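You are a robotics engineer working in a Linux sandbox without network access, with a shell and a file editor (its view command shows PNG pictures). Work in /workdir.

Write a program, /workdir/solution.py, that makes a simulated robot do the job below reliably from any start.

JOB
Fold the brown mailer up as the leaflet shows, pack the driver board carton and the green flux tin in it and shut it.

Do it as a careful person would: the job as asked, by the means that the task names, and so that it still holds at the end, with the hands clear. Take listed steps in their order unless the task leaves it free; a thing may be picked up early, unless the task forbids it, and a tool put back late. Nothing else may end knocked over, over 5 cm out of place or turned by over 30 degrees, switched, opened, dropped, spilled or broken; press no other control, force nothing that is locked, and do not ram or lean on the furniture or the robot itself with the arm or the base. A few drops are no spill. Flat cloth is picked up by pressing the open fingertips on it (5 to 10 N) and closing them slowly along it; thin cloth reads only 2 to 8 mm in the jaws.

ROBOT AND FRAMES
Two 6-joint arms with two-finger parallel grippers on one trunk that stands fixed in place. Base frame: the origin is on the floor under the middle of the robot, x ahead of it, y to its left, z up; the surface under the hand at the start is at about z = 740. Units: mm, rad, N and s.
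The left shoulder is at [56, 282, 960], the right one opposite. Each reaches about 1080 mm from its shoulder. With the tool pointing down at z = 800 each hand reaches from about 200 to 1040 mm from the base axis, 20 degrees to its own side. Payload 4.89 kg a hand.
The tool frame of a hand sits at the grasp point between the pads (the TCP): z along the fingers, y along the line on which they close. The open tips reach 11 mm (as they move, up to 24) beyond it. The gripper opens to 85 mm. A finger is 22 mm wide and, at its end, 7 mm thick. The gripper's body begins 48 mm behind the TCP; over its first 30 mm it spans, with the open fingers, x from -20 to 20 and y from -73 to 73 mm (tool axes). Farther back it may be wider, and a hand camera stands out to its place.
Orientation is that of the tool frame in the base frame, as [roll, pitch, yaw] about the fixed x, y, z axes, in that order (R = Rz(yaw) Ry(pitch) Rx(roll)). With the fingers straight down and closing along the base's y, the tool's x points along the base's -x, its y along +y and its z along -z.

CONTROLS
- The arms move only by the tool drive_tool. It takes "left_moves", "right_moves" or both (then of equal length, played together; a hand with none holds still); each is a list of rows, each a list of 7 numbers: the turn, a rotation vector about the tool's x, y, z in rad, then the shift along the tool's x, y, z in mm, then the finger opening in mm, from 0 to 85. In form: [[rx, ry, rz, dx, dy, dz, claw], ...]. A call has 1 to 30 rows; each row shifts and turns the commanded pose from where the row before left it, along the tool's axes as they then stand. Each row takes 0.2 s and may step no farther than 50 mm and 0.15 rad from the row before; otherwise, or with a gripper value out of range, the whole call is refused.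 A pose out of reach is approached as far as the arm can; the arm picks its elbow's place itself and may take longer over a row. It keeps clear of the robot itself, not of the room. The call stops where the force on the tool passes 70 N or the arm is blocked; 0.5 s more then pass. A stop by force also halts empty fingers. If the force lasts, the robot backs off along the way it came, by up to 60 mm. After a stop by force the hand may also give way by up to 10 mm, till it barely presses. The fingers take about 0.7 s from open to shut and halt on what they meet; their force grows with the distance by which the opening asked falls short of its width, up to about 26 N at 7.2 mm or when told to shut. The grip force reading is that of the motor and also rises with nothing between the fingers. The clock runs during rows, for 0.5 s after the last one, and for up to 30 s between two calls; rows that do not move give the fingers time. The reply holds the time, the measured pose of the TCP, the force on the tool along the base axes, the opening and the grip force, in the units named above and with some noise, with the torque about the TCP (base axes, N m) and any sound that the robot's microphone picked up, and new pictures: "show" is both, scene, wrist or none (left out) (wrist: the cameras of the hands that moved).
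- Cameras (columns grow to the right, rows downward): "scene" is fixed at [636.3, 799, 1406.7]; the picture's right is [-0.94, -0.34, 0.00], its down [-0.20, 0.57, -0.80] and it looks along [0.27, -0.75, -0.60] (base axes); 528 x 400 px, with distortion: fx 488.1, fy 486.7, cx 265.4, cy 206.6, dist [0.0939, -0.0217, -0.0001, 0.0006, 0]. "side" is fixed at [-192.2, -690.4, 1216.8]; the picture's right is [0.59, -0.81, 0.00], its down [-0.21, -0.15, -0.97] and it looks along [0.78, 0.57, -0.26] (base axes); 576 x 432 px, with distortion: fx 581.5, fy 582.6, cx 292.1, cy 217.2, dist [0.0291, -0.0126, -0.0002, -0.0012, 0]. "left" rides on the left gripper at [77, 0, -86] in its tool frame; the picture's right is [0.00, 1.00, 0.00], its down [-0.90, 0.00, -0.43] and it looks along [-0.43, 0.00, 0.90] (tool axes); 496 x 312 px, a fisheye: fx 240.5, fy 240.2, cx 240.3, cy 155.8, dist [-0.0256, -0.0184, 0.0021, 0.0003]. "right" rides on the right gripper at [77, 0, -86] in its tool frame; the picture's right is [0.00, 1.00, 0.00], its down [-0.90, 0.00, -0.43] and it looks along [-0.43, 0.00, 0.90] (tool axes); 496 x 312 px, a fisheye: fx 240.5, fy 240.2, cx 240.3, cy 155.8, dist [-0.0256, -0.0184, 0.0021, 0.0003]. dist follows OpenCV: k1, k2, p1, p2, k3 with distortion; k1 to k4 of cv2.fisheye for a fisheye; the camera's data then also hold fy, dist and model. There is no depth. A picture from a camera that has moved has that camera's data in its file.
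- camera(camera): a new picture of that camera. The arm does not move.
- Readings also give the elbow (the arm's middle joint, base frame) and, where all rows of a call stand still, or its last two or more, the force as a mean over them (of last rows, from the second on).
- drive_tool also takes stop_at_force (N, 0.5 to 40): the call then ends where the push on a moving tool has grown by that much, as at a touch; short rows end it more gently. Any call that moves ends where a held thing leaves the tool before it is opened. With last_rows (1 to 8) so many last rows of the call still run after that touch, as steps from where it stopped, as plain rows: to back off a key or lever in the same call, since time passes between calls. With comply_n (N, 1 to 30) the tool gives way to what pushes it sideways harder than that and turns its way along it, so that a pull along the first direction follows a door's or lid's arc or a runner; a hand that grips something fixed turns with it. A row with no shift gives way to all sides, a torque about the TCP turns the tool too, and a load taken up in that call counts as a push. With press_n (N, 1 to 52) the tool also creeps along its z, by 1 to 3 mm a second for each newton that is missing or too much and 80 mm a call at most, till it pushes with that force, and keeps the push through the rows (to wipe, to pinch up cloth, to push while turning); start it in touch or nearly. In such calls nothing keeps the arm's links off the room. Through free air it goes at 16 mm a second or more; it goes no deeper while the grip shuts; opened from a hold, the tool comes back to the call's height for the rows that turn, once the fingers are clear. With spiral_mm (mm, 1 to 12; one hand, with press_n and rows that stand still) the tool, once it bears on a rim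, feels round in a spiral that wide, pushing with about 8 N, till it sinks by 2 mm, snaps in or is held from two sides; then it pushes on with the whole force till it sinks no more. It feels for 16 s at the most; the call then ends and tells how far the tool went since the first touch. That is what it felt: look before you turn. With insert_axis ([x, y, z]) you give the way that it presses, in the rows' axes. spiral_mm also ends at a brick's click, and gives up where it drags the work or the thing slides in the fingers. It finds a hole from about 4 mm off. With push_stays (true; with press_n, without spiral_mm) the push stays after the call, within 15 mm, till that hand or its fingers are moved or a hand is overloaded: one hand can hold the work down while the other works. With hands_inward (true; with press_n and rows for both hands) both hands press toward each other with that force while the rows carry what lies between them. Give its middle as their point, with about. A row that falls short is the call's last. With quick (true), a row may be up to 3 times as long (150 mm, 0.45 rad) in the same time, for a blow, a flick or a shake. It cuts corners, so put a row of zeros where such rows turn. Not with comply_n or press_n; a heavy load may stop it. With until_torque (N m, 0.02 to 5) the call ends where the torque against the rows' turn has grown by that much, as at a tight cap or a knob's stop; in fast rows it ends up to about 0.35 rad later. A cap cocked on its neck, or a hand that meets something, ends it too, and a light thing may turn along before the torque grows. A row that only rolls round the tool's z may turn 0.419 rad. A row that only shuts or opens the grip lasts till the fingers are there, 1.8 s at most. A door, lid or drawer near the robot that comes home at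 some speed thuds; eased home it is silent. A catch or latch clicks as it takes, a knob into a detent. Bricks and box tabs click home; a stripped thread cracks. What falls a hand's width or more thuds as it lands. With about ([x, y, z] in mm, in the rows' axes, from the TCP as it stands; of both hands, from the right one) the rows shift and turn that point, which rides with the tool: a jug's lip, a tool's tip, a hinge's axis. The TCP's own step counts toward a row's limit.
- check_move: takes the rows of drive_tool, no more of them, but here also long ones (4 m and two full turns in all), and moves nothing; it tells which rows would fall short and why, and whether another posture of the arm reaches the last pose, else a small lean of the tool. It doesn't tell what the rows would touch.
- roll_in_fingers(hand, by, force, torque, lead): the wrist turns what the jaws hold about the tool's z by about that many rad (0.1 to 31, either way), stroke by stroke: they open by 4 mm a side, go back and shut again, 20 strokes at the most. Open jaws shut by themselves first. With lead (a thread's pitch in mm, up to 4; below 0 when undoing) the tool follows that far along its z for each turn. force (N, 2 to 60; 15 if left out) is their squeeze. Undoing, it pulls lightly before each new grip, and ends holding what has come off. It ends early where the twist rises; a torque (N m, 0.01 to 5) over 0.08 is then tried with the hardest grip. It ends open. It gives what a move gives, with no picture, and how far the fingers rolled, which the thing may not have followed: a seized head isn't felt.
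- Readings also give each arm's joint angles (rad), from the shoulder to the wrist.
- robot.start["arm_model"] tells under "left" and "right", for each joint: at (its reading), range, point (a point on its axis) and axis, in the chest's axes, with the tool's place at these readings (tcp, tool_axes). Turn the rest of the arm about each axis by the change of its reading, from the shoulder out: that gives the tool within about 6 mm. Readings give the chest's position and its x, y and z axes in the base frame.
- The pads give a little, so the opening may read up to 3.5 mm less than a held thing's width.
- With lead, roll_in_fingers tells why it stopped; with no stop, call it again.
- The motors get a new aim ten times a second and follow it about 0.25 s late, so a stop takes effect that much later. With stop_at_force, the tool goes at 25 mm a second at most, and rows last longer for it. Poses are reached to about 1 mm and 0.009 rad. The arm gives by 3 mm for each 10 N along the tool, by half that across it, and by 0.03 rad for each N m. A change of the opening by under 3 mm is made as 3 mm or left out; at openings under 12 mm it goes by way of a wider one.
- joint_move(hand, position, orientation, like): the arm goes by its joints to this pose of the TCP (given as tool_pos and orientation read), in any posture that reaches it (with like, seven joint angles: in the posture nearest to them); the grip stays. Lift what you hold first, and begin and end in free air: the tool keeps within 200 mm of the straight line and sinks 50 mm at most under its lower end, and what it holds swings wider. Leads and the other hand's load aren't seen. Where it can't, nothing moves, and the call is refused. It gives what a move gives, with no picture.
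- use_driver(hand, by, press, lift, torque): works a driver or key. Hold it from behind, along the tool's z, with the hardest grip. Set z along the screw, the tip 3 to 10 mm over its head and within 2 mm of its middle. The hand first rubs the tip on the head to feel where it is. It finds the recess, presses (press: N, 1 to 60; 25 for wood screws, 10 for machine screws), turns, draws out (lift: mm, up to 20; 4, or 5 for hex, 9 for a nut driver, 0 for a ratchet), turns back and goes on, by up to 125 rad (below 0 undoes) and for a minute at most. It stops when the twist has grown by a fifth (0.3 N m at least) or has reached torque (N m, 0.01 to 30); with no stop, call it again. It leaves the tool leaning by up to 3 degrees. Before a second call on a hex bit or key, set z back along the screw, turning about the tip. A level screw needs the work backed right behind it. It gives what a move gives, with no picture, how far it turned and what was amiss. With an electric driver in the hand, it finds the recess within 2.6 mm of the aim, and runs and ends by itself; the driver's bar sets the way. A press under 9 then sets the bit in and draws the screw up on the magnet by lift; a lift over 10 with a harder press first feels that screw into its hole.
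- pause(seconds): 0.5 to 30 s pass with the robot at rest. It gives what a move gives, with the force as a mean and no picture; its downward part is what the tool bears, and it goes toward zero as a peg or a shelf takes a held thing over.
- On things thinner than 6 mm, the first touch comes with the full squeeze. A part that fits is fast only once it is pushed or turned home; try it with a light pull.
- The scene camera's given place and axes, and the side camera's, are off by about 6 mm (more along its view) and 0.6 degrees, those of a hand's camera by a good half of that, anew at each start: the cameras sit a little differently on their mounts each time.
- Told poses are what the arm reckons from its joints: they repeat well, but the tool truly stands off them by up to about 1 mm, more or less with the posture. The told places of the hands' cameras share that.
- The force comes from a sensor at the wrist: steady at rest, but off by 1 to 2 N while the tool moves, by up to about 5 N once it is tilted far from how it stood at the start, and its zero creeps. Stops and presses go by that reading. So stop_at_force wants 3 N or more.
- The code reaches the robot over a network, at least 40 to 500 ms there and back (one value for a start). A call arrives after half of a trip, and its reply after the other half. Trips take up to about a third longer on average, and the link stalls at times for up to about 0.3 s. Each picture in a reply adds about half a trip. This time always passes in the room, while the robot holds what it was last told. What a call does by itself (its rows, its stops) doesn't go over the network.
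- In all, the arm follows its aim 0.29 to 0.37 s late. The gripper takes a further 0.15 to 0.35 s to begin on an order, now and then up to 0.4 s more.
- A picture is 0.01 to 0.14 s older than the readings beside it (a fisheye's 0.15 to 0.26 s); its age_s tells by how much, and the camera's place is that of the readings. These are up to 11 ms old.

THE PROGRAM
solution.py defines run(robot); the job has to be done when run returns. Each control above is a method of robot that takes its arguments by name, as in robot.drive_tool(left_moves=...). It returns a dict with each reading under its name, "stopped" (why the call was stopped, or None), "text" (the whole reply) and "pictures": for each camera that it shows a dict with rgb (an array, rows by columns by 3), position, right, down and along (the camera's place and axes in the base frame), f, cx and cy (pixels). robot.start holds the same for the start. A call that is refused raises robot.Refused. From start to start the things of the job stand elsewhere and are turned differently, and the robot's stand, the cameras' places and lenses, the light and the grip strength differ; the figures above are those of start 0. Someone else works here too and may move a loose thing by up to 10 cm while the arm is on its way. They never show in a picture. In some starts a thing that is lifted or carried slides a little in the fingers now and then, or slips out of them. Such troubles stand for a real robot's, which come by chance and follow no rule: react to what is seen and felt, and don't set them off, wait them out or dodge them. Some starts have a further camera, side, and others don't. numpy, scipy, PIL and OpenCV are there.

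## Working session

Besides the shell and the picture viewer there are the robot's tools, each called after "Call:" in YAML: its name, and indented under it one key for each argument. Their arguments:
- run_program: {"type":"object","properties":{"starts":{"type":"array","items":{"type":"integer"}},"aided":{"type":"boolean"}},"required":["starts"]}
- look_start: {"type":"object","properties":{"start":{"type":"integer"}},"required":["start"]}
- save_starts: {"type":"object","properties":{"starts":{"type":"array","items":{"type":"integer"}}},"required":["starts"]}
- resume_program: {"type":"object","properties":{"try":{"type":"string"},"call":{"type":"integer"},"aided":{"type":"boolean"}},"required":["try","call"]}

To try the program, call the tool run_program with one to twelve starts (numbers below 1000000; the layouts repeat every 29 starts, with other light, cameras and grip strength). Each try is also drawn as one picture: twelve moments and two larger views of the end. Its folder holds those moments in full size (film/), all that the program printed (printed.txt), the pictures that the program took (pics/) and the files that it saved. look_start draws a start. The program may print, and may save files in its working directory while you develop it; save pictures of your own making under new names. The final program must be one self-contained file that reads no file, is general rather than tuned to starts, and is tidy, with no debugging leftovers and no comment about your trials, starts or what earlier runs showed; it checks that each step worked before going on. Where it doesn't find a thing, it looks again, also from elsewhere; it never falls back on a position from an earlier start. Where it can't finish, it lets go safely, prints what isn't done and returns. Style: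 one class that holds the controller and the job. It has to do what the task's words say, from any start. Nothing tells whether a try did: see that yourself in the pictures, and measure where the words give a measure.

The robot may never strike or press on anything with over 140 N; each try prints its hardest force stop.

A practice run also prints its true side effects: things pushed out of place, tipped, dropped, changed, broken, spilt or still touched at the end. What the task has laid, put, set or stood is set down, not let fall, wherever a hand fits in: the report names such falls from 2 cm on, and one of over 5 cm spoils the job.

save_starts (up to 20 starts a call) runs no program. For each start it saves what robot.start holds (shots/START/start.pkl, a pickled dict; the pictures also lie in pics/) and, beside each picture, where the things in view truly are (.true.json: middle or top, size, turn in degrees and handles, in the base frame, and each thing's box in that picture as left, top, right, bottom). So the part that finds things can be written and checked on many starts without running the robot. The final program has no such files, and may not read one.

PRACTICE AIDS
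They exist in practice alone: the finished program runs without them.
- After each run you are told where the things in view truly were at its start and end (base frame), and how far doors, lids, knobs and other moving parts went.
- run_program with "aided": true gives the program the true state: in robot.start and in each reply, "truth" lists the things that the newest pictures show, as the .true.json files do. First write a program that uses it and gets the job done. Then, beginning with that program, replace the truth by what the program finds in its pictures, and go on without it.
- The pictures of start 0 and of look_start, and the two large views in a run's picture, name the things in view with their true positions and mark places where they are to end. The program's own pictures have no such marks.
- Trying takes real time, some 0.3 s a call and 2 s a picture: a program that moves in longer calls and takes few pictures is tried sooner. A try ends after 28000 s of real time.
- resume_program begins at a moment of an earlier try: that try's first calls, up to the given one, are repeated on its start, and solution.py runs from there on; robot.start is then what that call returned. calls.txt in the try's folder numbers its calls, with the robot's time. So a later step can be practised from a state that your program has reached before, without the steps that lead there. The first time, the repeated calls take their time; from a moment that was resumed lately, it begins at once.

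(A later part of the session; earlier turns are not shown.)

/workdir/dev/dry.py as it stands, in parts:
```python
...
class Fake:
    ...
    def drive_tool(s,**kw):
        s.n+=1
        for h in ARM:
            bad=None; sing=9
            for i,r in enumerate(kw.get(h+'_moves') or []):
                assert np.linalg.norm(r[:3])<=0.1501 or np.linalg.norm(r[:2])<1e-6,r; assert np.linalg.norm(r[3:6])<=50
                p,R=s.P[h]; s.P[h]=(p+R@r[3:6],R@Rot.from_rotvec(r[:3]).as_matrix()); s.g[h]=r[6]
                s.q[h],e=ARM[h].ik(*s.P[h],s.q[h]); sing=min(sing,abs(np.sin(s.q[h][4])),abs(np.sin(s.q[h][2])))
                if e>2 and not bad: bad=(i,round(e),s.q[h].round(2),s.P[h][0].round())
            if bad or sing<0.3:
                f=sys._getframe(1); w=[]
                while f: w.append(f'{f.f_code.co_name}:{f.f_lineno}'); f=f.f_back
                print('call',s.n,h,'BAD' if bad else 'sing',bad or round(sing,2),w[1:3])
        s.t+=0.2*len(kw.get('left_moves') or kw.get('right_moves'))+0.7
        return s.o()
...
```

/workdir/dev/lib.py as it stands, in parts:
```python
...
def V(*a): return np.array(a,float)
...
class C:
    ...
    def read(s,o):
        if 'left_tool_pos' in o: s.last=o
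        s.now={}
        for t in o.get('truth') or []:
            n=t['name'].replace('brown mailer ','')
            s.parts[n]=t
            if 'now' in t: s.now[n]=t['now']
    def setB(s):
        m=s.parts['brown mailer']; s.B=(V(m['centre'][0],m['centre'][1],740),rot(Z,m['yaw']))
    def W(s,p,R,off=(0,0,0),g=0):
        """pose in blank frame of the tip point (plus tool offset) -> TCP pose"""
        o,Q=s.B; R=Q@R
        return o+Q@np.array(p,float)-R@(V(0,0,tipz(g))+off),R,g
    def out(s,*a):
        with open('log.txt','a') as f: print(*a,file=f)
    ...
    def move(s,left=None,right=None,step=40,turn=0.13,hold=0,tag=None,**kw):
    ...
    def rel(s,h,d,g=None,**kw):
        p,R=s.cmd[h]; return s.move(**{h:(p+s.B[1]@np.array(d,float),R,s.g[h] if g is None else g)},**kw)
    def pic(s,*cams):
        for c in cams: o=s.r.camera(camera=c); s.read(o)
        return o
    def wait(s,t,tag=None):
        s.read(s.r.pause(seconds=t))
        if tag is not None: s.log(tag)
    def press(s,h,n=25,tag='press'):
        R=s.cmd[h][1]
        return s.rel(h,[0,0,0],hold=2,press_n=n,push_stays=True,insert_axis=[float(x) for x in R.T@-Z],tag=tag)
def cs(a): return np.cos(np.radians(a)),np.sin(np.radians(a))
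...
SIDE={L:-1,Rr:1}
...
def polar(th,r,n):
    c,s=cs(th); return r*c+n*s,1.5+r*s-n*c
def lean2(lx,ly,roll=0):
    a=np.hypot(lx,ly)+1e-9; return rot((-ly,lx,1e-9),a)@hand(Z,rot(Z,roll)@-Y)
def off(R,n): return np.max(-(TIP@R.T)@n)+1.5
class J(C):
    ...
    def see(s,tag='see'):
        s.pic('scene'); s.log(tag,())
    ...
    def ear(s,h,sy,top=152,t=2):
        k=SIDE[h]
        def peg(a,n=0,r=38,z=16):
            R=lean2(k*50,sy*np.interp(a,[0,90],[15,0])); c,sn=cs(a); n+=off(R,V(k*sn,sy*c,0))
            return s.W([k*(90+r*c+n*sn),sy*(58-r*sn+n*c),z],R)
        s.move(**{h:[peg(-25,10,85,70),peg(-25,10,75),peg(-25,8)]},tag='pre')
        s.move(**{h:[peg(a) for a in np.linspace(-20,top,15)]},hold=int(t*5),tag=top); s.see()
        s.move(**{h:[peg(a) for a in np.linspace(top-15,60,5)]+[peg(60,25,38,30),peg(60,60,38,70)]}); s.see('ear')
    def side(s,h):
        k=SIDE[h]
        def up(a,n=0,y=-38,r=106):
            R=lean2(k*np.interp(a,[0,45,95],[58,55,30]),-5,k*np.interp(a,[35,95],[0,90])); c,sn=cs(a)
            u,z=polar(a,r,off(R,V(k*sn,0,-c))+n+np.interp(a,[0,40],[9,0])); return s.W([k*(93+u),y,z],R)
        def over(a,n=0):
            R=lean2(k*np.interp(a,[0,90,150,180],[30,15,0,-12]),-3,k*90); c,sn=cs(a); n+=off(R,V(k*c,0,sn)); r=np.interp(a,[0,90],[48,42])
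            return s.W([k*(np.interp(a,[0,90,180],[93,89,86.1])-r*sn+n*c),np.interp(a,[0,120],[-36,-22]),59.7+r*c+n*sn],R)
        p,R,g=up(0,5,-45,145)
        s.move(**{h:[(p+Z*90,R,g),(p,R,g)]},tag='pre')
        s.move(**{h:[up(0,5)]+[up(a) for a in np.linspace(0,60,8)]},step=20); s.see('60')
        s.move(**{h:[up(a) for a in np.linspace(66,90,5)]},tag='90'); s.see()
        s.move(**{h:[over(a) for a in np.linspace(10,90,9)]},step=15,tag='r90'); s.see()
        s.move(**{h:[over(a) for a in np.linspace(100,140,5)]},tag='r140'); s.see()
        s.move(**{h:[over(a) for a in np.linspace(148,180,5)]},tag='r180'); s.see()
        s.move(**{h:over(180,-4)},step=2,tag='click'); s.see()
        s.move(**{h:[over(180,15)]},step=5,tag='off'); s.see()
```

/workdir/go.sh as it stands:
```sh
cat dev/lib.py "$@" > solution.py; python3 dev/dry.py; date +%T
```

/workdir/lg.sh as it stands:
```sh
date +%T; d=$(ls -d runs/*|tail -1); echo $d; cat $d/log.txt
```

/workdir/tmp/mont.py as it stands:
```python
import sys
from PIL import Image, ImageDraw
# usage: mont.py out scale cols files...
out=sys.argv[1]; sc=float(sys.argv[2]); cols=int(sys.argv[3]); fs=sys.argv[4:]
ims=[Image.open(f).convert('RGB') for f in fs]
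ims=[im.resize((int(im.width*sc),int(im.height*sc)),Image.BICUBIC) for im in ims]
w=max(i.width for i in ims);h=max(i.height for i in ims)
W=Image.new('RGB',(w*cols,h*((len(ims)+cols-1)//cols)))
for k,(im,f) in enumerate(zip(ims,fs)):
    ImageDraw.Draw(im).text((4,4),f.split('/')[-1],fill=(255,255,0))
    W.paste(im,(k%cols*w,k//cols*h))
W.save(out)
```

Call:
resume_program:
  try: "019_start3"
  call: 57
  aided: true

```text
start 3: the program ran to its end; ended at 162 s after 27 calls; force stops 0; side effects: mailer is still touched; mailer right inner is still touched; picture: runs/020_start3/film.png
truly, at the start (base frame, mm): brown mailer middle [785.0, 204.0, 741.0], turned -89.0 degrees; driver board carton middle [734.0, -98.0, 748.0], turned -85.0 degrees; brown mailer inside top [789.0, 204.0, 743.0], turned -89.0 degrees; green flux tin middle [921.0, -22.0, 748.0], turned -5.0 degrees; duster middle [749.0, -226.0, 757.0], its own corners [[815.0, -136.0, 741.0], [849.0, -231.0, 746.0], [680.0, -238.0, 749.0], [695.0, -149.0, 741.0]], 25% lying open; brown mailer left front ear middle [699.0, 318.0, 741.0], turned to -0.0 degrees (shut 90.0, open 0.0); brown mailer front wall middle [699.0, 204.0, 741.0], turned to 0.0 degrees (shut 90.0, open 0.0); brown mailer left outer wall middle [783.0, 327.0, 741.0], turned to -0.0 degrees (shut 90.0, open 0.0); brown mailer left wall top middle [783.0, 359.0, 741.0], turned to 0.0 degrees (shut 90.0, open 0.0); brown mailer left inner wall middle [783.0, 391.0, 741.0], turned to 0.0 degrees (shut 90.0, open 0.0); brown mailer right inner wall middle [787.0, 18.0, 741.0], turned to 0.0 degrees (shut 90.0, open 0.0); brown mailer right front ear middle [702.0, 89.0, 741.0], turned to -0.0 degrees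 (shut 90.0, open 0.0); brown mailer right wall top middle [786.0, 50.0, 741.0], turned to 0.0 degrees (shut 90.0, open 0.0); green wax stick middle [940.0, -190.0, 775.0], turned -90.0 degrees; brown mailer left back ear middle [868.0, 320.0, 741.0], turned to 0.0 degrees (shut 90.0, open 0.0); blue polishing block middle [940.0, -260.0, 766.0], turned -90.0 degrees
truly, at the end (base frame, mm): brown mailer middle [661.0, 187.0, 741.0], turned -90.0 degrees; driver board carton middle [734.0, -98.0, 748.0], turned -85.0 degrees; brown mailer inside top [665.0, 187.0, 743.0], turned -90.0 degrees; green flux tin middle [921.0, -22.0, 748.0], turned -5.0 degrees; brown mailer right inner wall middle [661.0, 110.0, 776.0], turned to 83.8 degrees (shut 90.0, open 0.0); brown mailer right front ear middle [626.0, 97.0, 772.0], turned to 89.2 degrees (shut 90.0, open 0.0); brown mailer right outer wall middle [661.0, 93.0, 771.0], turned to 88.2 degrees (shut 90.0, open 0.0); brown mailer right wall top middle [661.0, 95.0, 801.0], turned to 73.8 degrees (shut 90.0, open 0.0); brown mailer front wall middle [601.0, 187.0, 770.0], turned to 83.8 degrees (shut 90.0, open 0.0); brown mailer right back ear middle [696.0, 97.0, 772.0], turned to 89.2 degrees (shut 90.0, open 0.0); brown mailer back wall middle [720.0, 187.0, 771.0], turned to 83.8 degrees (shut 90.0, open 0.0); brown mailer left outer wall middle [660.0, 309.0, 742.0], turned to 0.1 degrees (shut 90.0, open 0.0); brown mailer left front ear middle [598.0, 301.0, 769.0], turned to -6.0 degrees (shut 90.0, open 0.0); brown mailer left back ear middle [728.0, 301.0, 768.0], turned to -20.5 degrees (shut 90.0, open 0.0); brown mailer left wall top middle [660.0, 342.0, 742.0], turned to -0.0 degrees (shut 90.0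, open 0.0); brown mailer lid middle [729.0, 187.0, 854.0], turned to 0.3 degrees (shut 90.0, open 0.0)
truly, parts that move: brown mailer left front ear turns from 90 (shut) to 0 (open) degrees: -0 at the start, -20.3 to -0 on the way, -6 at the end; brown mailer front wall turns from 90 (shut) to 0 (open) degrees: 0 at the start, -1.4 to 145.6 on the way, 83.8 at the end; brown mailer left outer wall turns from 90 (shut) to 0 (open) degrees: -0 at the start, -0 to 0.3 on the way, 0.1 at the end; brown mailer left wall top turns from 90 (shut) to 0 (open) degrees: 0 at the start, -0.1 to 0 on the way, -0 at the end; brown mailer left inner wall turns from 90 (shut) to 0 (open) degrees: 0 at the start, 0 to 0 on the way, 0 at the end; brown mailer right inner wall turns from 90 (shut) to 0 (open) degrees: 0 at the start, 0 to 94.9 on the way, 83.8 at the end; brown mailer right front ear turns from 90 (shut) to 0 (open) degrees: -0 at the start, -20.3 to 148.5 on the way, 89.2 at the end; brown mailer right wall top turns from 90 (shut) to 0 (open) degrees: 0 at the start, -0.1 to 82.1 on the way, 73.8 at the end
```

```bash
cd /workdir; ./lg.sh
```

```text
12:02:50
runs/020_start3
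[around] 127s L(-29.9 -59.6 30.4)g50F(0.6 0.8 0.1) RF(-2 1 -2) |box(-3 -1 1)0 bw=84 fw=81 lbe=-20 lfe=-6 rbe=82 rfe=83
[pinch] 129s L(-30.3 -57.9 29.9)g3F(0.7 1.0 0.1) RF(-2 1 -2) |box(-3 -2 2)0 bw=83 fw=90 lbe=-20 lfe=-6 rbe=82 rfe=83
[see] 129s LF(1 1 0) RF(-2 1 -2) |box(-3 -2 2)0 bw=83 fw=90 lbe=-20 lfe=-6 rbe=82 rfe=83
[placed] 131s L(-30.2 -55.8 30.4)g3F(0.3 1.1 -0.1) RF(-2 1 -2) |box(-4 1 2)0 bw=82 fw=90 lbe=-20 lfe=-6 rbe=82 rfe=83
[see] 131s LF(0 1 -0) RF(-2 1 -2) |box(-4 1 2)0 bw=82 fw=90 lbe=-20 lfe=-6 rbe=82 rfe=83
[open] 133s L(-30.6 -56.5 29.7)g30F(0.5 1.2 -0.5) RF(-2 1 -2) |box(-4 0 1)0 bw=82 fw=85 lbe=-20 lfe=-6 rbe=82 rfe=83
[see] 136s LF(1 2 -0) RF(-3 1 -1) |box(-4 0 1)0 bw=82 fw=85 lbe=-20 lfe=-6 tf=1
[press] 141s L(-30.0 0.5 6.5)g0F(2.3 -1.4 19.3) RF(-3 -0 -1) |box(0 0 1)0 bw=82 fw=85 lbe=-20 lfe=-6 rbe=82 rfe=83
[pre] 143s LF(3 -3 26) R(239.0 -45.0 -28.4)g0F(-2.3 1.3 -1.5) |box(0 0 1)0 bw=82 fw=85 lbe=-20 lfe=-6 rfe=83
[60] 146s LF(3 -2 25) RF(-2 1 -2) |box(0 0 1)0 bw=82 fw=85 lbe=-20 lfe=-6 rfe=83 riw=6 row=52 rwt=7
[90] 150s LF(3 -1 25) R(105.3 -38.2 107.9)g0F(-1.1 0.1 -1.3) |box(0 1 1)0 bw=82 fw=83 lbe=-20 lfe=-6 rfe=88 riw=5 row=84 rwt=6
[see] 150s LF(3 -1 25) RF(-1 0 -1) |box(0 1 1)0 bw=82 fw=83 lbe=-20 lfe=-6 rfe=88 riw=5 row=84 rwt=6
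[r90] 153s LF(2 1 24) R(47.3 -25.9 65.9)g0F(-0.5 -1.4 2.9) |box(0 1 1)0 bw=82 fw=83 lbe=-20 lfe=-6 rbe=90 rfe=90 riw=18 row=90 rwt=70
[see] 153s LF(2 1 24) RF(-1 -1 3) |box(0 1 1)0 bw=82 fw=83 lbe=-20 lfe=-6 rbe=90 rfe=90 riw=18 row=90 rwt=70
[r140] 155s LF(3 1 24) R(52.1 -22.1 35.5)g0F(-1.3 0.0 2.2) |box(0 1 1)0 bw=83 fw=83 lbe=-20 lfe=-6 rbe=90 rfe=90 riw=59 row=90 rwt=80
[see] 155s LF(3 1 24) RF(-1 0 2) |box(0 1 1)0 bw=83 fw=83 lbe=-20 lfe=-6 rbe=90 rfe=90 riw=59 row=90 rwt=81
[r180] 157s LF(6 1 24) R(68.5 -22.2 21.7)g0e(-5 -0 4)F(-15.0 -0.3 4.7) |box(1 1 1)0 bw=84 fw=84 lbe=-20 lfe=-6 rbe=89 rfe=89 riw=85 row=89 rwt=82
[see] 157s LF(6 1 24) RF(-15 -0 5) |box(1 1 1)0 bw=84 fw=84 lbe=-20 lfe=-6 rbe=89 rfe=89 riw=86 row=89 rwt=82
[click] 159s LF(8 2 24) R(71.6 -22.1 22.1)g0e(-6 -0 4)F(-18.7 0.0 7.1) |box(2 1 1)0 bw=84 fw=84 lbe=-20 lfe=-6 rbe=89 rfe=89 riw=94 row=89 rwt=76
[see] 159s LF(8 2 24) RF(-19 0 7) |box(2 1 1)0 bw=84 fw=84 lbe=-20 lfe=-6 rbe=89 rfe=89 riw=95 row=89 rwt=76
[off] 161s LF(7 1 24) R(59.7 -21.8 17.0)g0F(0.1 -1.3 0.9) |box(2 1 1)0 bw=84 fw=84 lbe=-20 lfe=-6 rbe=89 rfe=89 riw=84 row=88 rwt=74
[see] 161s LF(7 1 24) RF(0 -1 1) |box(2 1 1)0 bw=84 fw=84 lbe=-20 lfe=-6 rbe=89 rfe=89 riw=84 row=88 rwt=74
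```

```bash
cd /workdir; tail -12 runs/020_start3/calls.txt | cut -c1-200; cat > dev/e4.py <<'E'
def run(robot):
    s=J(robot); s.pic('scene'); s.setB()
    s.press(L,45)
    R=lean2(-20,-3,90)
    s.move(right=[s.W([52,-15,14],R),s.W([60,-8,10],R)],step=5,tag='low'); s.see()
    for n in(12,20,28,36):
        s.rel(Rr,[0,0,0],hold=8,press_n=n,push_stays=True,insert_axis=[float(x) for x in s.cmd[Rr][1].T@s.B[1]@X],tag=n); s.see()
    s.pic('right','side')
    s.rel(Rr,[-35,0,5],step=8,tag='off'); s.see()
E
./go.sh dev/e4.py
```

```text
73 149.6 s drive_tool
74 149.7 s camera
75 152.7 s drive_tool
76 153.0 s camera
77 154.9 s drive_tool
78 155.1 s camera
79 157.1 s drive_tool
80 157.2 s camera
81 158.6 s drive_tool
82 158.7 s camera
83 161.4 s drive_tool
84 161.6 s camera
dry ok 9 calls 32 s
12:04:08
```

Call:
resume_program:
  try: "020_start3"
  call: 78
  aided: true

```text
start 3: the program ran to its end; ended at 175 s after 16 calls; force stops 0; side effects: mailer is still touched; picture: runs/021_start3/film.png
truly, at the start (base frame, mm): brown mailer middle [785.0, 204.0, 741.0], turned -89.0 degrees; driver board carton middle [734.0, -98.0, 748.0], turned -85.0 degrees; brown mailer inside top [789.0, 204.0, 743.0], turned -89.0 degrees; green flux tin middle [921.0, -22.0, 748.0], turned -5.0 degrees; duster middle [749.0, -226.0, 757.0], its own corners [[815.0, -136.0, 741.0], [849.0, -231.0, 746.0], [680.0, -238.0, 749.0], [695.0, -149.0, 741.0]], 25% lying open; brown mailer left front ear middle [699.0, 318.0, 741.0], turned to -0.0 degrees (shut 90.0, open 0.0); brown mailer front wall middle [699.0, 204.0, 741.0], turned to 0.0 degrees (shut 90.0, open 0.0); brown mailer left outer wall middle [783.0, 327.0, 741.0], turned to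 -0.0 degrees (shut 90.0, open 0.0); brown mailer left wall top middle [783.0, 359.0, 741.0], turned to 0.0 degrees (shut 90.0, open 0.0); brown mailer left inner wall middle [783.0, 391.0, 741.0], turned to 0.0 degrees (shut 90.0, open 0.0); brown mailer right inner wall middle [787.0, 18.0, 741.0], turned to 0.0 degrees (shut 90.0, open 0.0); brown mailer right front ear middle [702.0, 89.0, 741.0], turned to -0.0 degrees (shut 90.0, open 0.0); brown mailer right wall top middle [786.0, 50.0, 741.0], turned to 0.0 degrees (shut 90.0, open 0.0); green wax stick middle [940.0, -190.0, 775.0], turned -90.0 degrees; brown mailer left back ear middle [868.0, 320.0, 741.0], turned to 0.0 degrees (shut 90.0, open 0.0); blue polishing block middle [940.0, -260.0, 766.0], turned -90.0 degrees
truly, at the end (base frame, mm): brown mailer middle [661.0, 183.0, 741.0], turned -90.0 degrees; driver board carton middle [734.0, -98.0, 748.0], turned -85.0 degrees; green flux tin middle [921.0, -22.0, 748.0], turned -5.0 degrees; brown mailer right inner wall middle [661.0, 97.0, 773.0], turned to 106.4 degrees (shut 90.0, open 0.0); brown mailer right outer wall middle [661.0, 90.0, 771.0], turned to 89.7 degrees (shut 90.0, open 0.0); brown mailer right front ear middle [626.0, 93.0, 772.0], turned to 89.5 degrees (shut 90.0, open 0.0); brown mailer right wall top middle [661.0, 93.0, 801.0], turned to 72.6 degrees (shut 90.0, open 0.0); brown mailer right back ear middle [696.0, 93.0, 772.0], turned to 89.5 degrees (shut 90.0, open 0.0); brown mailer front wall middle [602.0, 184.0, 770.0], turned to 83.7 degrees (shut 90.0, open 0.0); brown mailer left outer wall middle [662.0, 306.0, 741.0], turned to 0.1 degrees (shut 90.0, open 0.0); brown mailer back wall middle [721.0, 183.0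, 771.0], turned to 83.7 degrees (shut 90.0, open 0.0); brown mailer left front ear middle [600.0, 298.0, 769.0], turned to -6.0 degrees (shut 90.0, open 0.0); brown mailer left back ear middle [730.0, 296.0, 768.0], turned to -20.5 degrees (shut 90.0, open 0.0); brown mailer left wall top middle [662.0, 338.0, 742.0], turned to -0.0 degrees (shut 90.0, open 0.0); brown mailer lid middle [730.0, 183.0, 854.0], turned to 0.3 degrees (shut 90.0, open 0.0); brown mailer right lid wing middle [729.0, 80.0, 855.0], turned to 0.2 degrees (shut 90.0, open 0.0)
truly, parts that move: brown mailer left front ear turns from 90 (shut) to 0 (open) degrees: -0 at the start, -6 to -0 on the way, -6 at the end; brown mailer front wall turns from 90 (shut) to 0 (open) degrees: 0 at the start, 0 to 90 on the way, 83.7 at the end; brown mailer left outer wall turns from 90 (shut) to 0 (open) degrees: -0 at the start, -0 to 0.3 on the way, 0.1 at the end; brown mailer left wall top turns from 90 (shut) to 0 (open) degrees: 0 at the start, 0 to 0 on the way, -0 at the end; brown mailer left inner wall turns from 90 (shut) to 0 (open) degrees: 0 at the start, 0 to 0 on the way, 0 at the end; brown mailer right inner wall turns from 90 (shut) to 0 (open) degrees: 0 at the start, 0 to 107.8 on the way, 106.4 at the end; brown mailer right front ear turns from 90 (shut) to 0 (open) degrees: -0 at the start, -0 to 90 on the way, 89.5 at the end; brown mailer right wall top turns from 90 (shut) to 0 (open) degrees: 0 at the start, 0 to 87.5 on the way, 72.6 at the end
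```

```bash
cd /workdir; ./lg.sh
```

```text
12:09:02
runs/021_start3
[press] 157s L(-30.5 0.5 6.0)g0F(4.0 -3.7 45.9) RF(-1 -0 1) |box(0 0 1)0 bw=84 fw=84 lbe=-20 lfe=-6 rbe=89 rfe=89 riw=58 row=88 rwt=82
[low] 160s LF(4 -3 46) R(60.7 -8.9 9.4)g0F(-0.8 -2.3 0.1) |box(0 0 1)0 bw=84 fw=84 lbe=-20 lfe=-6 rbe=89 rfe=89 riw=75 row=89 rwt=88
[see] 160s LF(4 -3 46) RF(-1 -2 0) |box(0 0 1)0 bw=84 fw=84 lbe=-20 lfe=-6 rbe=89 rfe=89 riw=75 row=89 rwt=88
[12] 162s LF(5 -3 46) R(67.1 -8.5 11.0)g0F(-9.2 -1.4 1.8) |box(0 0 1)0 bw=84 fw=84 lbe=-20 lfe=-6 rbe=89 rfe=89 riw=92 row=89 rwt=78
[see] 162s LF(5 -3 46) RF(-9 -1 2) |box(0 0 1)0 bw=84 fw=84 lbe=-20 lfe=-6 rbe=89 rfe=89 riw=92 row=89 rwt=78
[20] 165s LF(6 -3 46) R(76.2 -8.9 12.0)g0F(-19.3 1.4 -0.1) |box(0 0 1)0 bw=84 fw=84 lbe=-20 lfe=-6 rbe=90 rfe=90 riw=108 row=90 rwt=72
[see] 165s LF(6 -3 46) RF(-19 1 -0) |box(0 0 1)0 bw=84 fw=84 lbe=-20 lfe=-6 rbe=90 rfe=90 riw=108 row=90 rwt=72
[28] 168s LF(13 -1 46) R(78.9 -8.8 11.9)g0F(-26.6 1.1 -1.6) |box(3 -0 1)0 bw=84 fw=84 lbe=-20 lfe=-6 rbe=90 rfe=90 riw=108 row=90 rwt=73
[see] 168s LF(13 -1 46) RF(-27 1 -2) |box(3 -0 1)0 bw=84 fw=84 lbe=-20 lfe=-6 rbe=90 rfe=90 riw=108 row=90 rwt=73
[36] 171s LF(20 -0 47) R(82.1 -9.6 11.9)g0F(-34.7 1.6 -3.6) |box(6 -0 1)0 bw=84 fw=84 lbe=-20 lfe=-6 rbe=90 rfe=90 riw=108 row=90 rwt=73
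[see] 171s LF(20 -0 47) RF(-35 2 -4) |box(6 -0 1)0 bw=84 fw=84 lbe=-20 lfe=-6 rbe=90 rfe=90 riw=108 row=90 rwt=73
[off] 175s LF(17 0 46) R(61.2 -7.5 12.4)g0F(1.0 -0.8 -0.7) |box(6 -0 1)0 bw=84 fw=84 lbe=-20 lfe=-6 rbe=90 rfe=90 riw=106 row=90 rwt=73
[see] 175s LF(17 0 46) RF(1 -1 -1) |box(6 -0 1)0 bw=84 fw=84 lbe=-20 lfe=-6 rbe=90 rfe=90 riw=106 row=90 rwt=73
```

```bash
cd /workdir; ls runs/021_start3/pics | tail -8; tail -4 runs/021_start3/calls.txt; python3 tmp/mont.py tmp/m.png 1.3 2 $(ls runs/021_start3/pics/*right.png | tail -1) $(ls runs/021_start3/pics/*side.png | tail -1) $(ls runs/021_start3/pics/*scene.png | tail -1)
```

```text
120_scene.json
120_scene.png
121_right.json
121_right.png
122_side.json
122_side.png
124_scene.json
124_scene.png
91 171.6 s camera
92 171.9 s camera
93 174.7 s drive_tool
94 174.9 s camera
```

View /workdir/tmp/m.png

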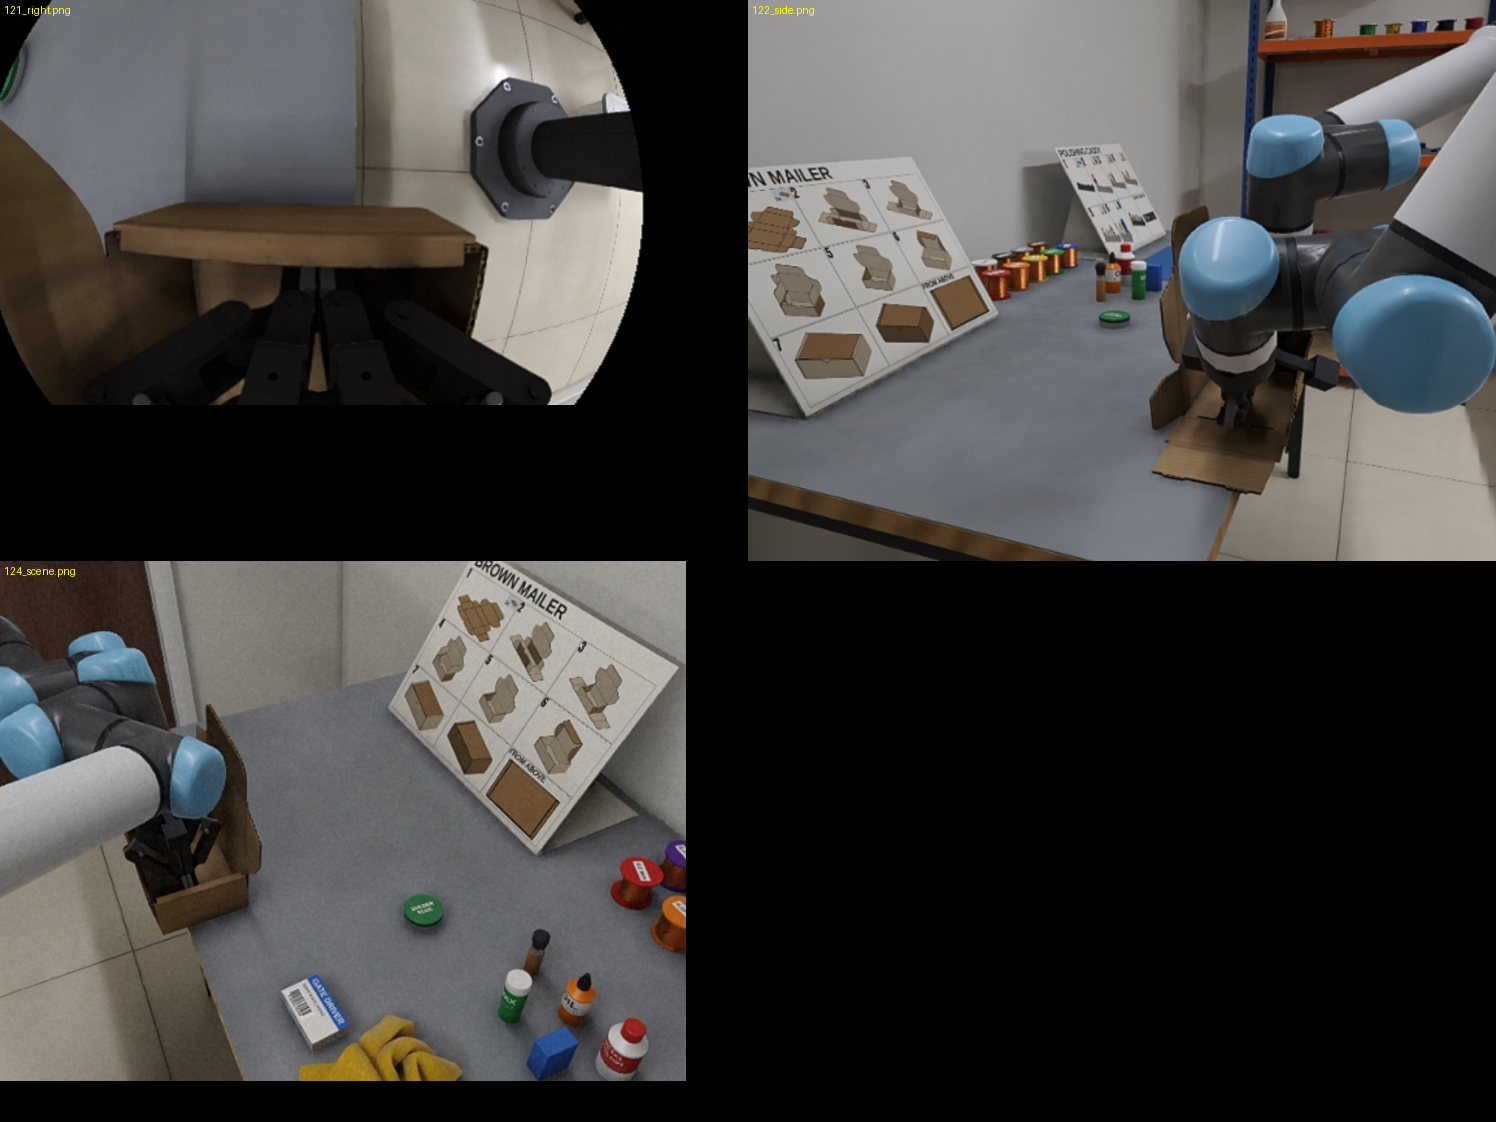

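```bash
cd /workdir; cat > dev/e4.py <<'E'
def run(robot):
    s=J(robot); s.pic('scene'); s.setB()
    R=lean2(0,-3,90)
    s.move(right=[s.W([52,0,75],R),s.W([80,5,70],R),s.W([80,5,65],R)],step=15,tag='top')
    for n in(8,16,26,40):
        o=s.rel(Rr,[0,0,0],hold=6,press_n=n,push_stays=True,tag=n); s.see()
    s.out([k for k in o]); s.out(o['text'][-300:])
    s.rel(Rr,[0,0,35],step=8,tag='off'); s.see()
    s.wait(3); s.see()
E
./go.sh dev/e4.py
```

```text
dry ok 6 calls 19 s
12:09:38
```

Call:
resume_program:
  try: "021_start3"
  call: 94
  aided: true

```text
start 3: the program ran to its end; ended at 194 s after 14 calls; force stops 0; side effects: mailer is still touched; picture: runs/022_start3/film.png
truly, at the start (base frame, mm): brown mailer middle [785.0, 204.0, 741.0], turned -89.0 degrees; driver board carton middle [734.0, -98.0, 748.0], turned -85.0 degrees; brown mailer inside top [789.0, 204.0, 743.0], turned -89.0 degrees; green flux tin middle [921.0, -22.0, 748.0], turned -5.0 degrees; duster middle [749.0, -226.0, 757.0], its own corners [[815.0, -136.0, 741.0], [849.0, -231.0, 746.0], [680.0, -238.0, 749.0], [695.0, -149.0, 741.0]], 25% lying open; brown mailer left front ear middle [699.0, 318.0, 741.0], turned to -0.0 degrees (shut 90.0, open 0.0); brown mailer front wall middle [699.0, 204.0, 741.0], turned to 0.0 degrees (shut 90.0, open 0.0); brown mailer left outer wall middle [783.0, 327.0, 741.0], turned to -0.0 degrees (shut 90.0, open 0.0); brown mailer left wall top middle [783.0, 359.0, 741.0], turned to 0.0 degrees (shut 90.0, open 0.0); brown mailer left inner wall middle [783.0, 391.0, 741.0], turned to 0.0 degrees (shut 90.0, open 0.0); brown mailer right inner wall middle [787.0, 18.0, 741.0], turned to 0.0 degrees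 (shut 90.0, open 0.0); brown mailer right front ear middle [702.0, 89.0, 741.0], turned to -0.0 degrees (shut 90.0, open 0.0); brown mailer right wall top middle [786.0, 50.0, 741.0], turned to 0.0 degrees (shut 90.0, open 0.0); green wax stick middle [940.0, -190.0, 775.0], turned -90.0 degrees; brown mailer left back ear middle [868.0, 320.0, 741.0], turned to 0.0 degrees (shut 90.0, open 0.0); blue polishing block middle [940.0, -260.0, 766.0], turned -90.0 degrees
truly, at the end (base frame, mm): brown mailer middle [662.0, 185.0, 741.0], turned -90.0 degrees; driver board carton middle [734.0, -98.0, 748.0], turned -85.0 degrees; brown mailer inside top [666.0, 185.0, 743.0], turned -90.0 degrees; green flux tin middle [921.0, -22.0, 748.0], turned -5.0 degrees; brown mailer right wall top middle [661.0, 95.0, 799.0], turned to 93.0 degrees (shut 90.0, open 0.0); brown mailer right lid wing middle [723.0, 82.0, 855.0], turned to 0.2 degrees (shut 90.0, open 0.0); brown mailer right inner wall middle [661.0, 99.0, 771.0], turned to 86.3 degrees (shut 90.0, open 0.0); brown mailer right outer wall middle [661.0, 92.0, 771.0], turned to 89.5 degrees (shut 90.0, open 0.0); brown mailer front wall middle [604.0, 186.0, 770.0], turned to 88.0 degrees (shut 90.0, open 0.0); brown mailer back wall middle [719.0, 185.0, 771.0], turned to 87.8 degrees (shut 90.0, open 0.0); brown mailer left outer wall middle [662.0, 308.0, 741.0], turned to 0.1 degrees (shut 90.0, open 0.0); brown mailer right front ear middle [629.0, 95.0, 770.0], turned to 89.5 degrees (shut 90.0, open 0.0); brown mailer left front ear middle [602.0, 300.0, 769.0], turned to -6.0 degrees (shut 90.0, open 0.0); brown mailer left back ear middle [728.0, 298.0, 769.0], turned to -20.5 degrees (shut 90.0,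 open 0.0); brown mailer lid middle [724.0, 185.0, 854.0], turned to -1.5 degrees (shut 90.0, open 0.0); brown mailer left wall top middle [662.0, 340.0, 742.0], turned to -0.0 degrees (shut 90.0, open 0.0)
truly, parts that move: brown mailer left front ear turns from 90 (shut) to 0 (open) degrees: -0 at the start, -6 to -0 on the way, -6 at the end; brown mailer front wall turns from 90 (shut) to 0 (open) degrees: 0 at the start, 0 to 88 on the way, 88 at the end; brown mailer left outer wall turns from 90 (shut) to 0 (open) degrees: -0 at the start, -0 to 0.1 on the way, 0.1 at the end; brown mailer left wall top turns from 90 (shut) to 0 (open) degrees: 0 at the start, 0 to 0 on the way, -0 at the end; brown mailer left inner wall turns from 90 (shut) to 0 (open) degrees: 0 at the start, 0 to 0 on the way, 0 at the end; brown mailer right inner wall turns from 90 (shut) to 0 (open) degrees: 0 at the start, 0 to 107.8 on the way, 86.3 at the end; brown mailer right front ear turns from 90 (shut) to 0 (open) degrees: -0 at the start, -0 to 89.7 on the way, 89.5 at the end; brown mailer right wall top turns from 90 (shut) to 0 (open) degrees: 0 at the start, 0 to 94.3 on the way, 93 at the end
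```

```bash
cd /workdir; ./lg.sh
```

```text
12:12:34
runs/022_start3
[top] 178s LF(15 0 46) R(79.6 5.4 65.2)g0F(-0.4 -1.3 -0.4) |box(-1 0 1)0 bw=84 fw=84 lbe=-20 lfe=-6 rfe=90 riw=106 row=90 rwt=73
   NOTE heard: click, click
[8] 180s LF(15 1 45) R(78.9 6.2 60.7)g0F(-1.0 -2.9 7.4) heard=click, click |box(-1 0 1)0 bw=87 fw=87 lbe=-20 lfe=-6 rfe=90 riw=98 row=90 rwt=81
[see] 180s LF(15 1 45) RF(-1 -3 7) heard=click, click |box(-1 0 1)0 bw=87 fw=87 lbe=-20 lfe=-6 rfe=90 riw=98 row=90 rwt=81
[16] 183s LF(14 2 45) R(78.2 6.2 60.2)g0F(-0.0 -5.2 16.6) |box(-1 0 1)0 bw=87 fw=88 lbe=-20 lfe=-6 rfe=90 riw=95 row=90 rwt=86
[see] 183s LF(14 2 45) RF(-0 -5 17) |box(-1 0 1)0 bw=87 fw=88 lbe=-20 lfe=-6 rfe=90 riw=95 row=90 rwt=86
[26] 185s LF(13 3 44) R(77.9 6.4 59.4)g0F(-0.5 -6.2 25.8) |box(-2 0 1)0 bw=87 fw=88 lbe=-20 lfe=-6 l=-1 rfe=90 riw=87 row=90 rwt=94
[see] 185s LF(13 3 44) RF(-1 -6 26) |box(-2 0 1)0 bw=87 fw=88 lbe=-20 lfe=-6 l=-1 rfe=90 riw=87 row=90 rwt=94
[40] 188s LF(13 4 43) R(77.6 6.8 59.1)g0F(0.6 -11.8 39.3) |box(-2 1 1)0 bw=87 fw=88 lbe=-20 lfe=-6 l=-1 rfe=90 riw=86 row=90 rwt=94
[see] 188s LF(13 4 43) RF(1 -12 39) |box(-2 1 1)0 bw=87 fw=88 lbe=-20 lfe=-6 l=-1 rfe=90 riw=86 row=90 rwt=94
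['stopped', 'text', 'clock', 'left_tool_pos', 'left_orientation', 'left_ft_force', 'left_mean force', 'left_still pressing with', 'left_moment', 'left_finger_gap', 'left_grasp_force', 'left_joint angles', 'left_elbow', 'right_tool_pos', 'right_orientation', 'right_ft_force', 'right_mean force', 'right_still pressing with', 'right_moment', 'right_finger_gap', 'right_grasp_force', 'right_joint angles', 'right_elbow', "right joints allow a turn about the tool's z of", 'chest position', 'chest axes', 'truth', 'pictures']
_grasp_force: 12.3
right_joint angles: [0.557, 0.888, 0.0, 1.127, 2.061, 1.607, -1.018]
right_elbow: [336.1, -240.0, 1227.9]
right joints allow a turn about the tool's z of: [4.014, -1.92]
chest position: [-1.5, -0.7, 960.0]
chest axes: [[1.0, 0.0, 0.002], [0.0, 1.0, 0.0007], [-0.002, -0.0007, 1.0]]
[off] 190s LF(12 1 45) R(80.1 7.4 72.8)g0F(-0.1 -1.0 -0.4) |box(-2 1 1)0 bw=88 fw=88 lbe=-20 lfe=-6 l=-2 rfe=90 riw=86 row=90 rwt=93
[see] 190s LF(12 1 45) RF(-0 -1 -0) |box(-2 1 1)0 bw=88 fw=88 lbe=-20 lfe=-6 l=-2 rfe=90 riw=86 row=90 rwt=93
[see] 194s LF(11 1 46) RF(-0 -1 -0) |box(-2 1 1)0 bw=88 fw=88 lbe=-20 lfe=-6 l=-2 rfe=90 riw=86 row=90 rwt=93
```

```bash
cd /workdir; tail -2 runs/022_start3/calls.txt; python3 - <<'E'
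import re
s=open('dev/lib.py').read()
i=s.index("    def side(s,h):")
s=s[:i]+'''    def side(s,h,ln=14):
        k=SIDE[h]
        def up(a,n=0,y=-38,r=106):
            R=lean2(k*np.interp(a,[0,45,95],[58,55,30]),-5,k*np.interp(a,[35,95],[0,90])); c,sn=cs(a)
            u,z=polar(a,r,off(R,V(k*sn,0,-c))+n+np.interp(a,[0,40],[9,0])); return s.W([k*(93+u),y,z],R)
        def over(a,n=0):
            R=lean2(k*np.interp(a,[0,90,140],[30,15,0]),-3,k*90); c,sn=cs(a); n+=off(R,V(k*c,0,sn)); r=np.interp(a,[0,90],[48,42])
            return s.W([k*(np.interp(a,[0,90,180],[93,89,86.1])-r*sn+n*c),np.interp(a,[0,120],[-36,-20]),59.7+r*c+n*sn],R)
        p,R,g=up(0,5,-45,145)
        s.move(**{h:[(p+Z*90,R,g),(p,R,g)]},tag='pre')
        s.move(**{h:[up(0,5)]+[up(a) for a in np.linspace(0,90,12)]},step=20,tag='90'); s.see()
        R=lean2(-k*ln,-3,k*90)
        s.move(**{h:[over(a) for a in np.linspace(10,140,12)]+[s.W([k*54,-15,18],R),s.W([k*62,-8,10],R)]},step=15,tag='low'); s.see()
        s.rel(h,[0,0,0],hold=8,press_n=20,insert_axis=[float(x) for x in s.cmd[h][1].T@s.B[1]@X*k],tag='push'); s.see()
        R=lean2(k*5,-3,k*90)
        s.move(**{h:s.W([k*50,-8,25],s.cmd[h][1])})
        s.move(**{h:[s.W([k*55,0,75],R),s.W([k*80,5,72],R),s.W([k*80,5,64],R)]},step=20,tag='top')
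        s.rel(h,[0,0,0],hold=6,press_n=25,tag='click'); s.see()
        s.rel(h,[0,0,40],tag='off'); s.see()
    def pinch(s,h,ly=-28,y=-5):
        k=SIDE[h]; R=lean2(0,ly)
        s.move(**{h:[s.W([k*89.5,y-30,110],R,g=45),s.W([k*89.5,y,22],R,g=45)]},tag='around')
        s.move(**{h:s.W([k*89.5,y,14],R,g=0)},hold=3,tag='pinch'); s.see()
'''
open('dev/lib.py','w').write(s)
E
cat > dev/e4.py <<'E'
def run(robot):
    s=J(robot); s.pic('scene'); s.setB()
    s.move(left=s.W([-55,0,50],lean2(-45,-4)),right=s.W([90,-20,110],lean2(0,-10,60)))
    s.move(left=s.W([-170,-90,110],lean2(-45,-20)))
    s.pinch(Rr); s.setB()
    s.ear(L,-1); s.ear(L,1)
    s.move(left=s.W([-190,40,110],lean2(-50,0)))
    s.side(L)
E
./go.sh dev/e4.py
```

```text
107 193.8 s pause
108 194.0 s camera
call 16 left BAD (12, 3, array([ 0.07,  0.58,  1.93,  2.76,  1.54, -3.05]), array([668., 236., 788.])) ['side:188', 'run:203']
dry ok 19 calls 53 s
12:14:47
```

```bash
cd /workdir; sed -i 's/^            if bad or sing<0.3:/            if os.environ.get("Q") and kw.get(h+"_moves"): print(s.n,h,s.q[h].round(2),round(sing,2))\n            if bad or sing<0.3:/' dev/dry.py; Q=1 python3 dev/dry.py | tail -14
```

```text
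8 left [-0.28  1.01  1.14  1.54  0.84 -0.51] 0.72
9 left [-0.26  0.78  1.69  2.18  0.74 -0.39] 0.67
10 left [-0.38  0.78  1.42  1.69  0.82 -0.59] 0.67
11 left [-0.43  0.66  1.54  1.73  0.8  -0.62] 0.72
12 left [-0.61  0.82  1.79  1.92  0.75 -0.92] 0.68
13 left [-0.26  0.4   1.94  2.27  1.   -1.72] 0.65
14 left [ 0.17  0.67  1.72  2.4   1.82 -1.4 ] 0.86
15 left [ 0.17  0.67  1.72  2.4   1.82 -1.4 ] 0.97
16 left [ 0.07  0.58  1.93  2.76  1.54 -3.05] 0.93
call 16 left BAD (12, 3, array([ 0.07,  0.58,  1.93,  2.76,  1.54, -3.05]), array([668., 236., 788.])) ['side:188', 'run:203']
17 left [-0.    0.54  1.75  2.35  1.48 -1.57] 0.94
18 left [-0.    0.54  1.75  2.35  1.48 -1.57] 0.98
19 left [-0.    0.48  1.72  2.26  1.48 -1.57] 0.99
dry ok 19 calls 53 s
```

```bash
cd /workdir; python3 - <<'E'
s=open('dev/lib.py').read()
s=s.replace('''        R=lean2(k*5,-3,k*90)
        s.move(**{h:s.W([k*50,-8,25],s.cmd[h][1])})
''','''        s.move(**{h:s.W([k*50,-8,25],R)})
        R=lean2(k*5,-3,k*90)
''')
open('dev/lib.py','w').write(s)
E
./go.sh dev/e4.py
```

```text
dry ok 19 calls 49 s
12:15:19
```

Call:
resume_program:
  try: "022_start3"
  call: 108
  aided: true

```text
start 3: the program ran to its end; ended at 249 s after 30 calls; force stops 0; side effects: mailer right side is still touched; mailer right inner is still touched; picture: runs/023_start3/film.png
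truly, at the start (base frame, mm): brown mailer middle [785.0, 204.0, 741.0], turned -89.0 degrees; driver board carton middle [734.0, -98.0, 748.0], turned -85.0 degrees; brown mailer inside top [789.0, 204.0, 743.0], turned -89.0 degrees; green flux tin middle [921.0, -22.0, 748.0], turned -5.0 degrees; duster middle [749.0, -226.0, 757.0], its own corners [[815.0, -136.0, 741.0], [849.0, -231.0, 746.0], [680.0, -238.0, 749.0], [695.0, -149.0, 741.0]], 25% lying open; brown mailer left front ear middle [699.0, 318.0, 741.0], turned to -0.0 degrees (shut 90.0, open 0.0); brown mailer front wall middle [699.0, 204.0, 741.0], turned to 0.0 degrees (shut 90.0, open 0.0); brown mailer left outer wall middle [783.0, 327.0, 741.0], turned to -0.0 degrees (shut 90.0, open 0.0); brown mailer left wall top middle [783.0, 359.0, 741.0], turned to 0.0 degrees (shut 90.0, open 0.0); brown mailer left inner wall middle [783.0, 391.0, 741.0], turned to 0.0 degrees (shut 90.0, open 0.0); brown mailer right inner wall middle [787.0, 18.0, 741.0], turned to 0.0 degrees (shut 90.0, open 0.0); brown mailer right front ear middle [702.0, 89.0, 741.0], turned to -0.0 degrees (shut 90.0, open 0.0); brown mailer right wall top middle [786.0, 50.0, 741.0], turned to 0.0 degrees (shut 90.0, open 0.0); green wax stick middle [940.0, -190.0, 775.0], turned -90.0 degrees; brown mailer left back ear middle [868.0, 320.0, 741.0], turned to 0.0 degrees (shut 90.0, open 0.0); blue polishing block middle [940.0, -260.0, 766.0], turned -90.0 degrees
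truly, at the end (base frame, mm): brown mailer middle [660.0, 186.0, 742.0], turned -90.0 degrees; driver board carton middle [734.0, -98.0, 748.0], turned -85.0 degrees; brown mailer inside top [664.0, 186.0, 743.0], turned -90.0 degrees; green flux tin middle [921.0, -22.0, 748.0], turned -5.0 degrees; brown mailer right outer wall middle [660.0, 92.0, 771.0], turned to 89.7 degrees (shut 90.0, open 0.0); brown mailer right inner wall middle [660.0, 99.0, 771.0], turned to 87.9 degrees (shut 90.0, open 0.0); brown mailer right front ear middle [628.0, 96.0, 770.0], turned to 89.5 degrees (shut 90.0, open 0.0); brown mailer right wall top middle [660.0, 96.0, 800.0], turned to 92.6 degrees (shut 90.0, open 0.0); brown mailer right back ear middle [692.0, 96.0, 770.0], turned to 89.5 degrees (shut 90.0, open 0.0); brown mailer left inner wall middle [660.0, 300.0, 807.0], turned to 40.3 degrees (shut 90.0, open 0.0); brown mailer left lid wing middle [721.0, 289.0, 855.0], turned to 0.2 degrees (shut 90.0, open 0.0); brown mailer left wall top middle [660.0, 321.0, 784.0], turned to 54.1 degrees (shut 90.0, open 0.0); brown mailer left back ear middle [693.0, 278.0, 770.0], turned to 84.0 degrees (shut 90.0, open 0.0); brown mailer left front ear middle [628.0, 278.0, 770.0], turned to 84.0 degrees (shut 90.0, open 0.0); brown mailer lid middle [721.0, 186.0, 855.0], turned to -0.7 degrees (shut 90.0, open 0.0); brown mailer front wall middle [603.0, 186.0, 770.0], turned to 88.3 degrees (shut 90.0, open 0.0)
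truly, parts that move: brown mailer left front ear turns from 90 (shut) to 0 (open) degrees: -0 at the start, -6 to 149.1 on the way, 84 at the end; brown mailer front wall turns from 90 (shut) to 0 (open) degrees: 0 at the start, 0 to 88.3 on the way, 88.3 at the end; brown mailer left outer wall turns from 90 (shut) to 0 (open) degrees: -0 at the start, -0 to 89.4 on the way, 39.5 at the end; brown mailer left wall top turns from 90 (shut) to 0 (open) degrees: 0 at the start, 0 to 98.4 on the way, 54.1 at the end; brown mailer left inner wall turns from 90 (shut) to 0 (open) degrees: 0 at the start, 0 to 79.7 on the way, 40.3 at the end; brown mailer right inner wall turns from 90 (shut) to 0 (open) degrees: 0 at the start, 0 to 106.4 on the way, 87.9 at the end; brown mailer right front ear turns from 90 (shut) to 0 (open) degrees: -0 at the start, -0 to 89.7 on the way, 89.5 at the end; brown mailer right wall top turns from 90 (shut) to 0 (open) degrees: 0 at the start, 0 to 94.3 on the way, 92.6 at the end
```

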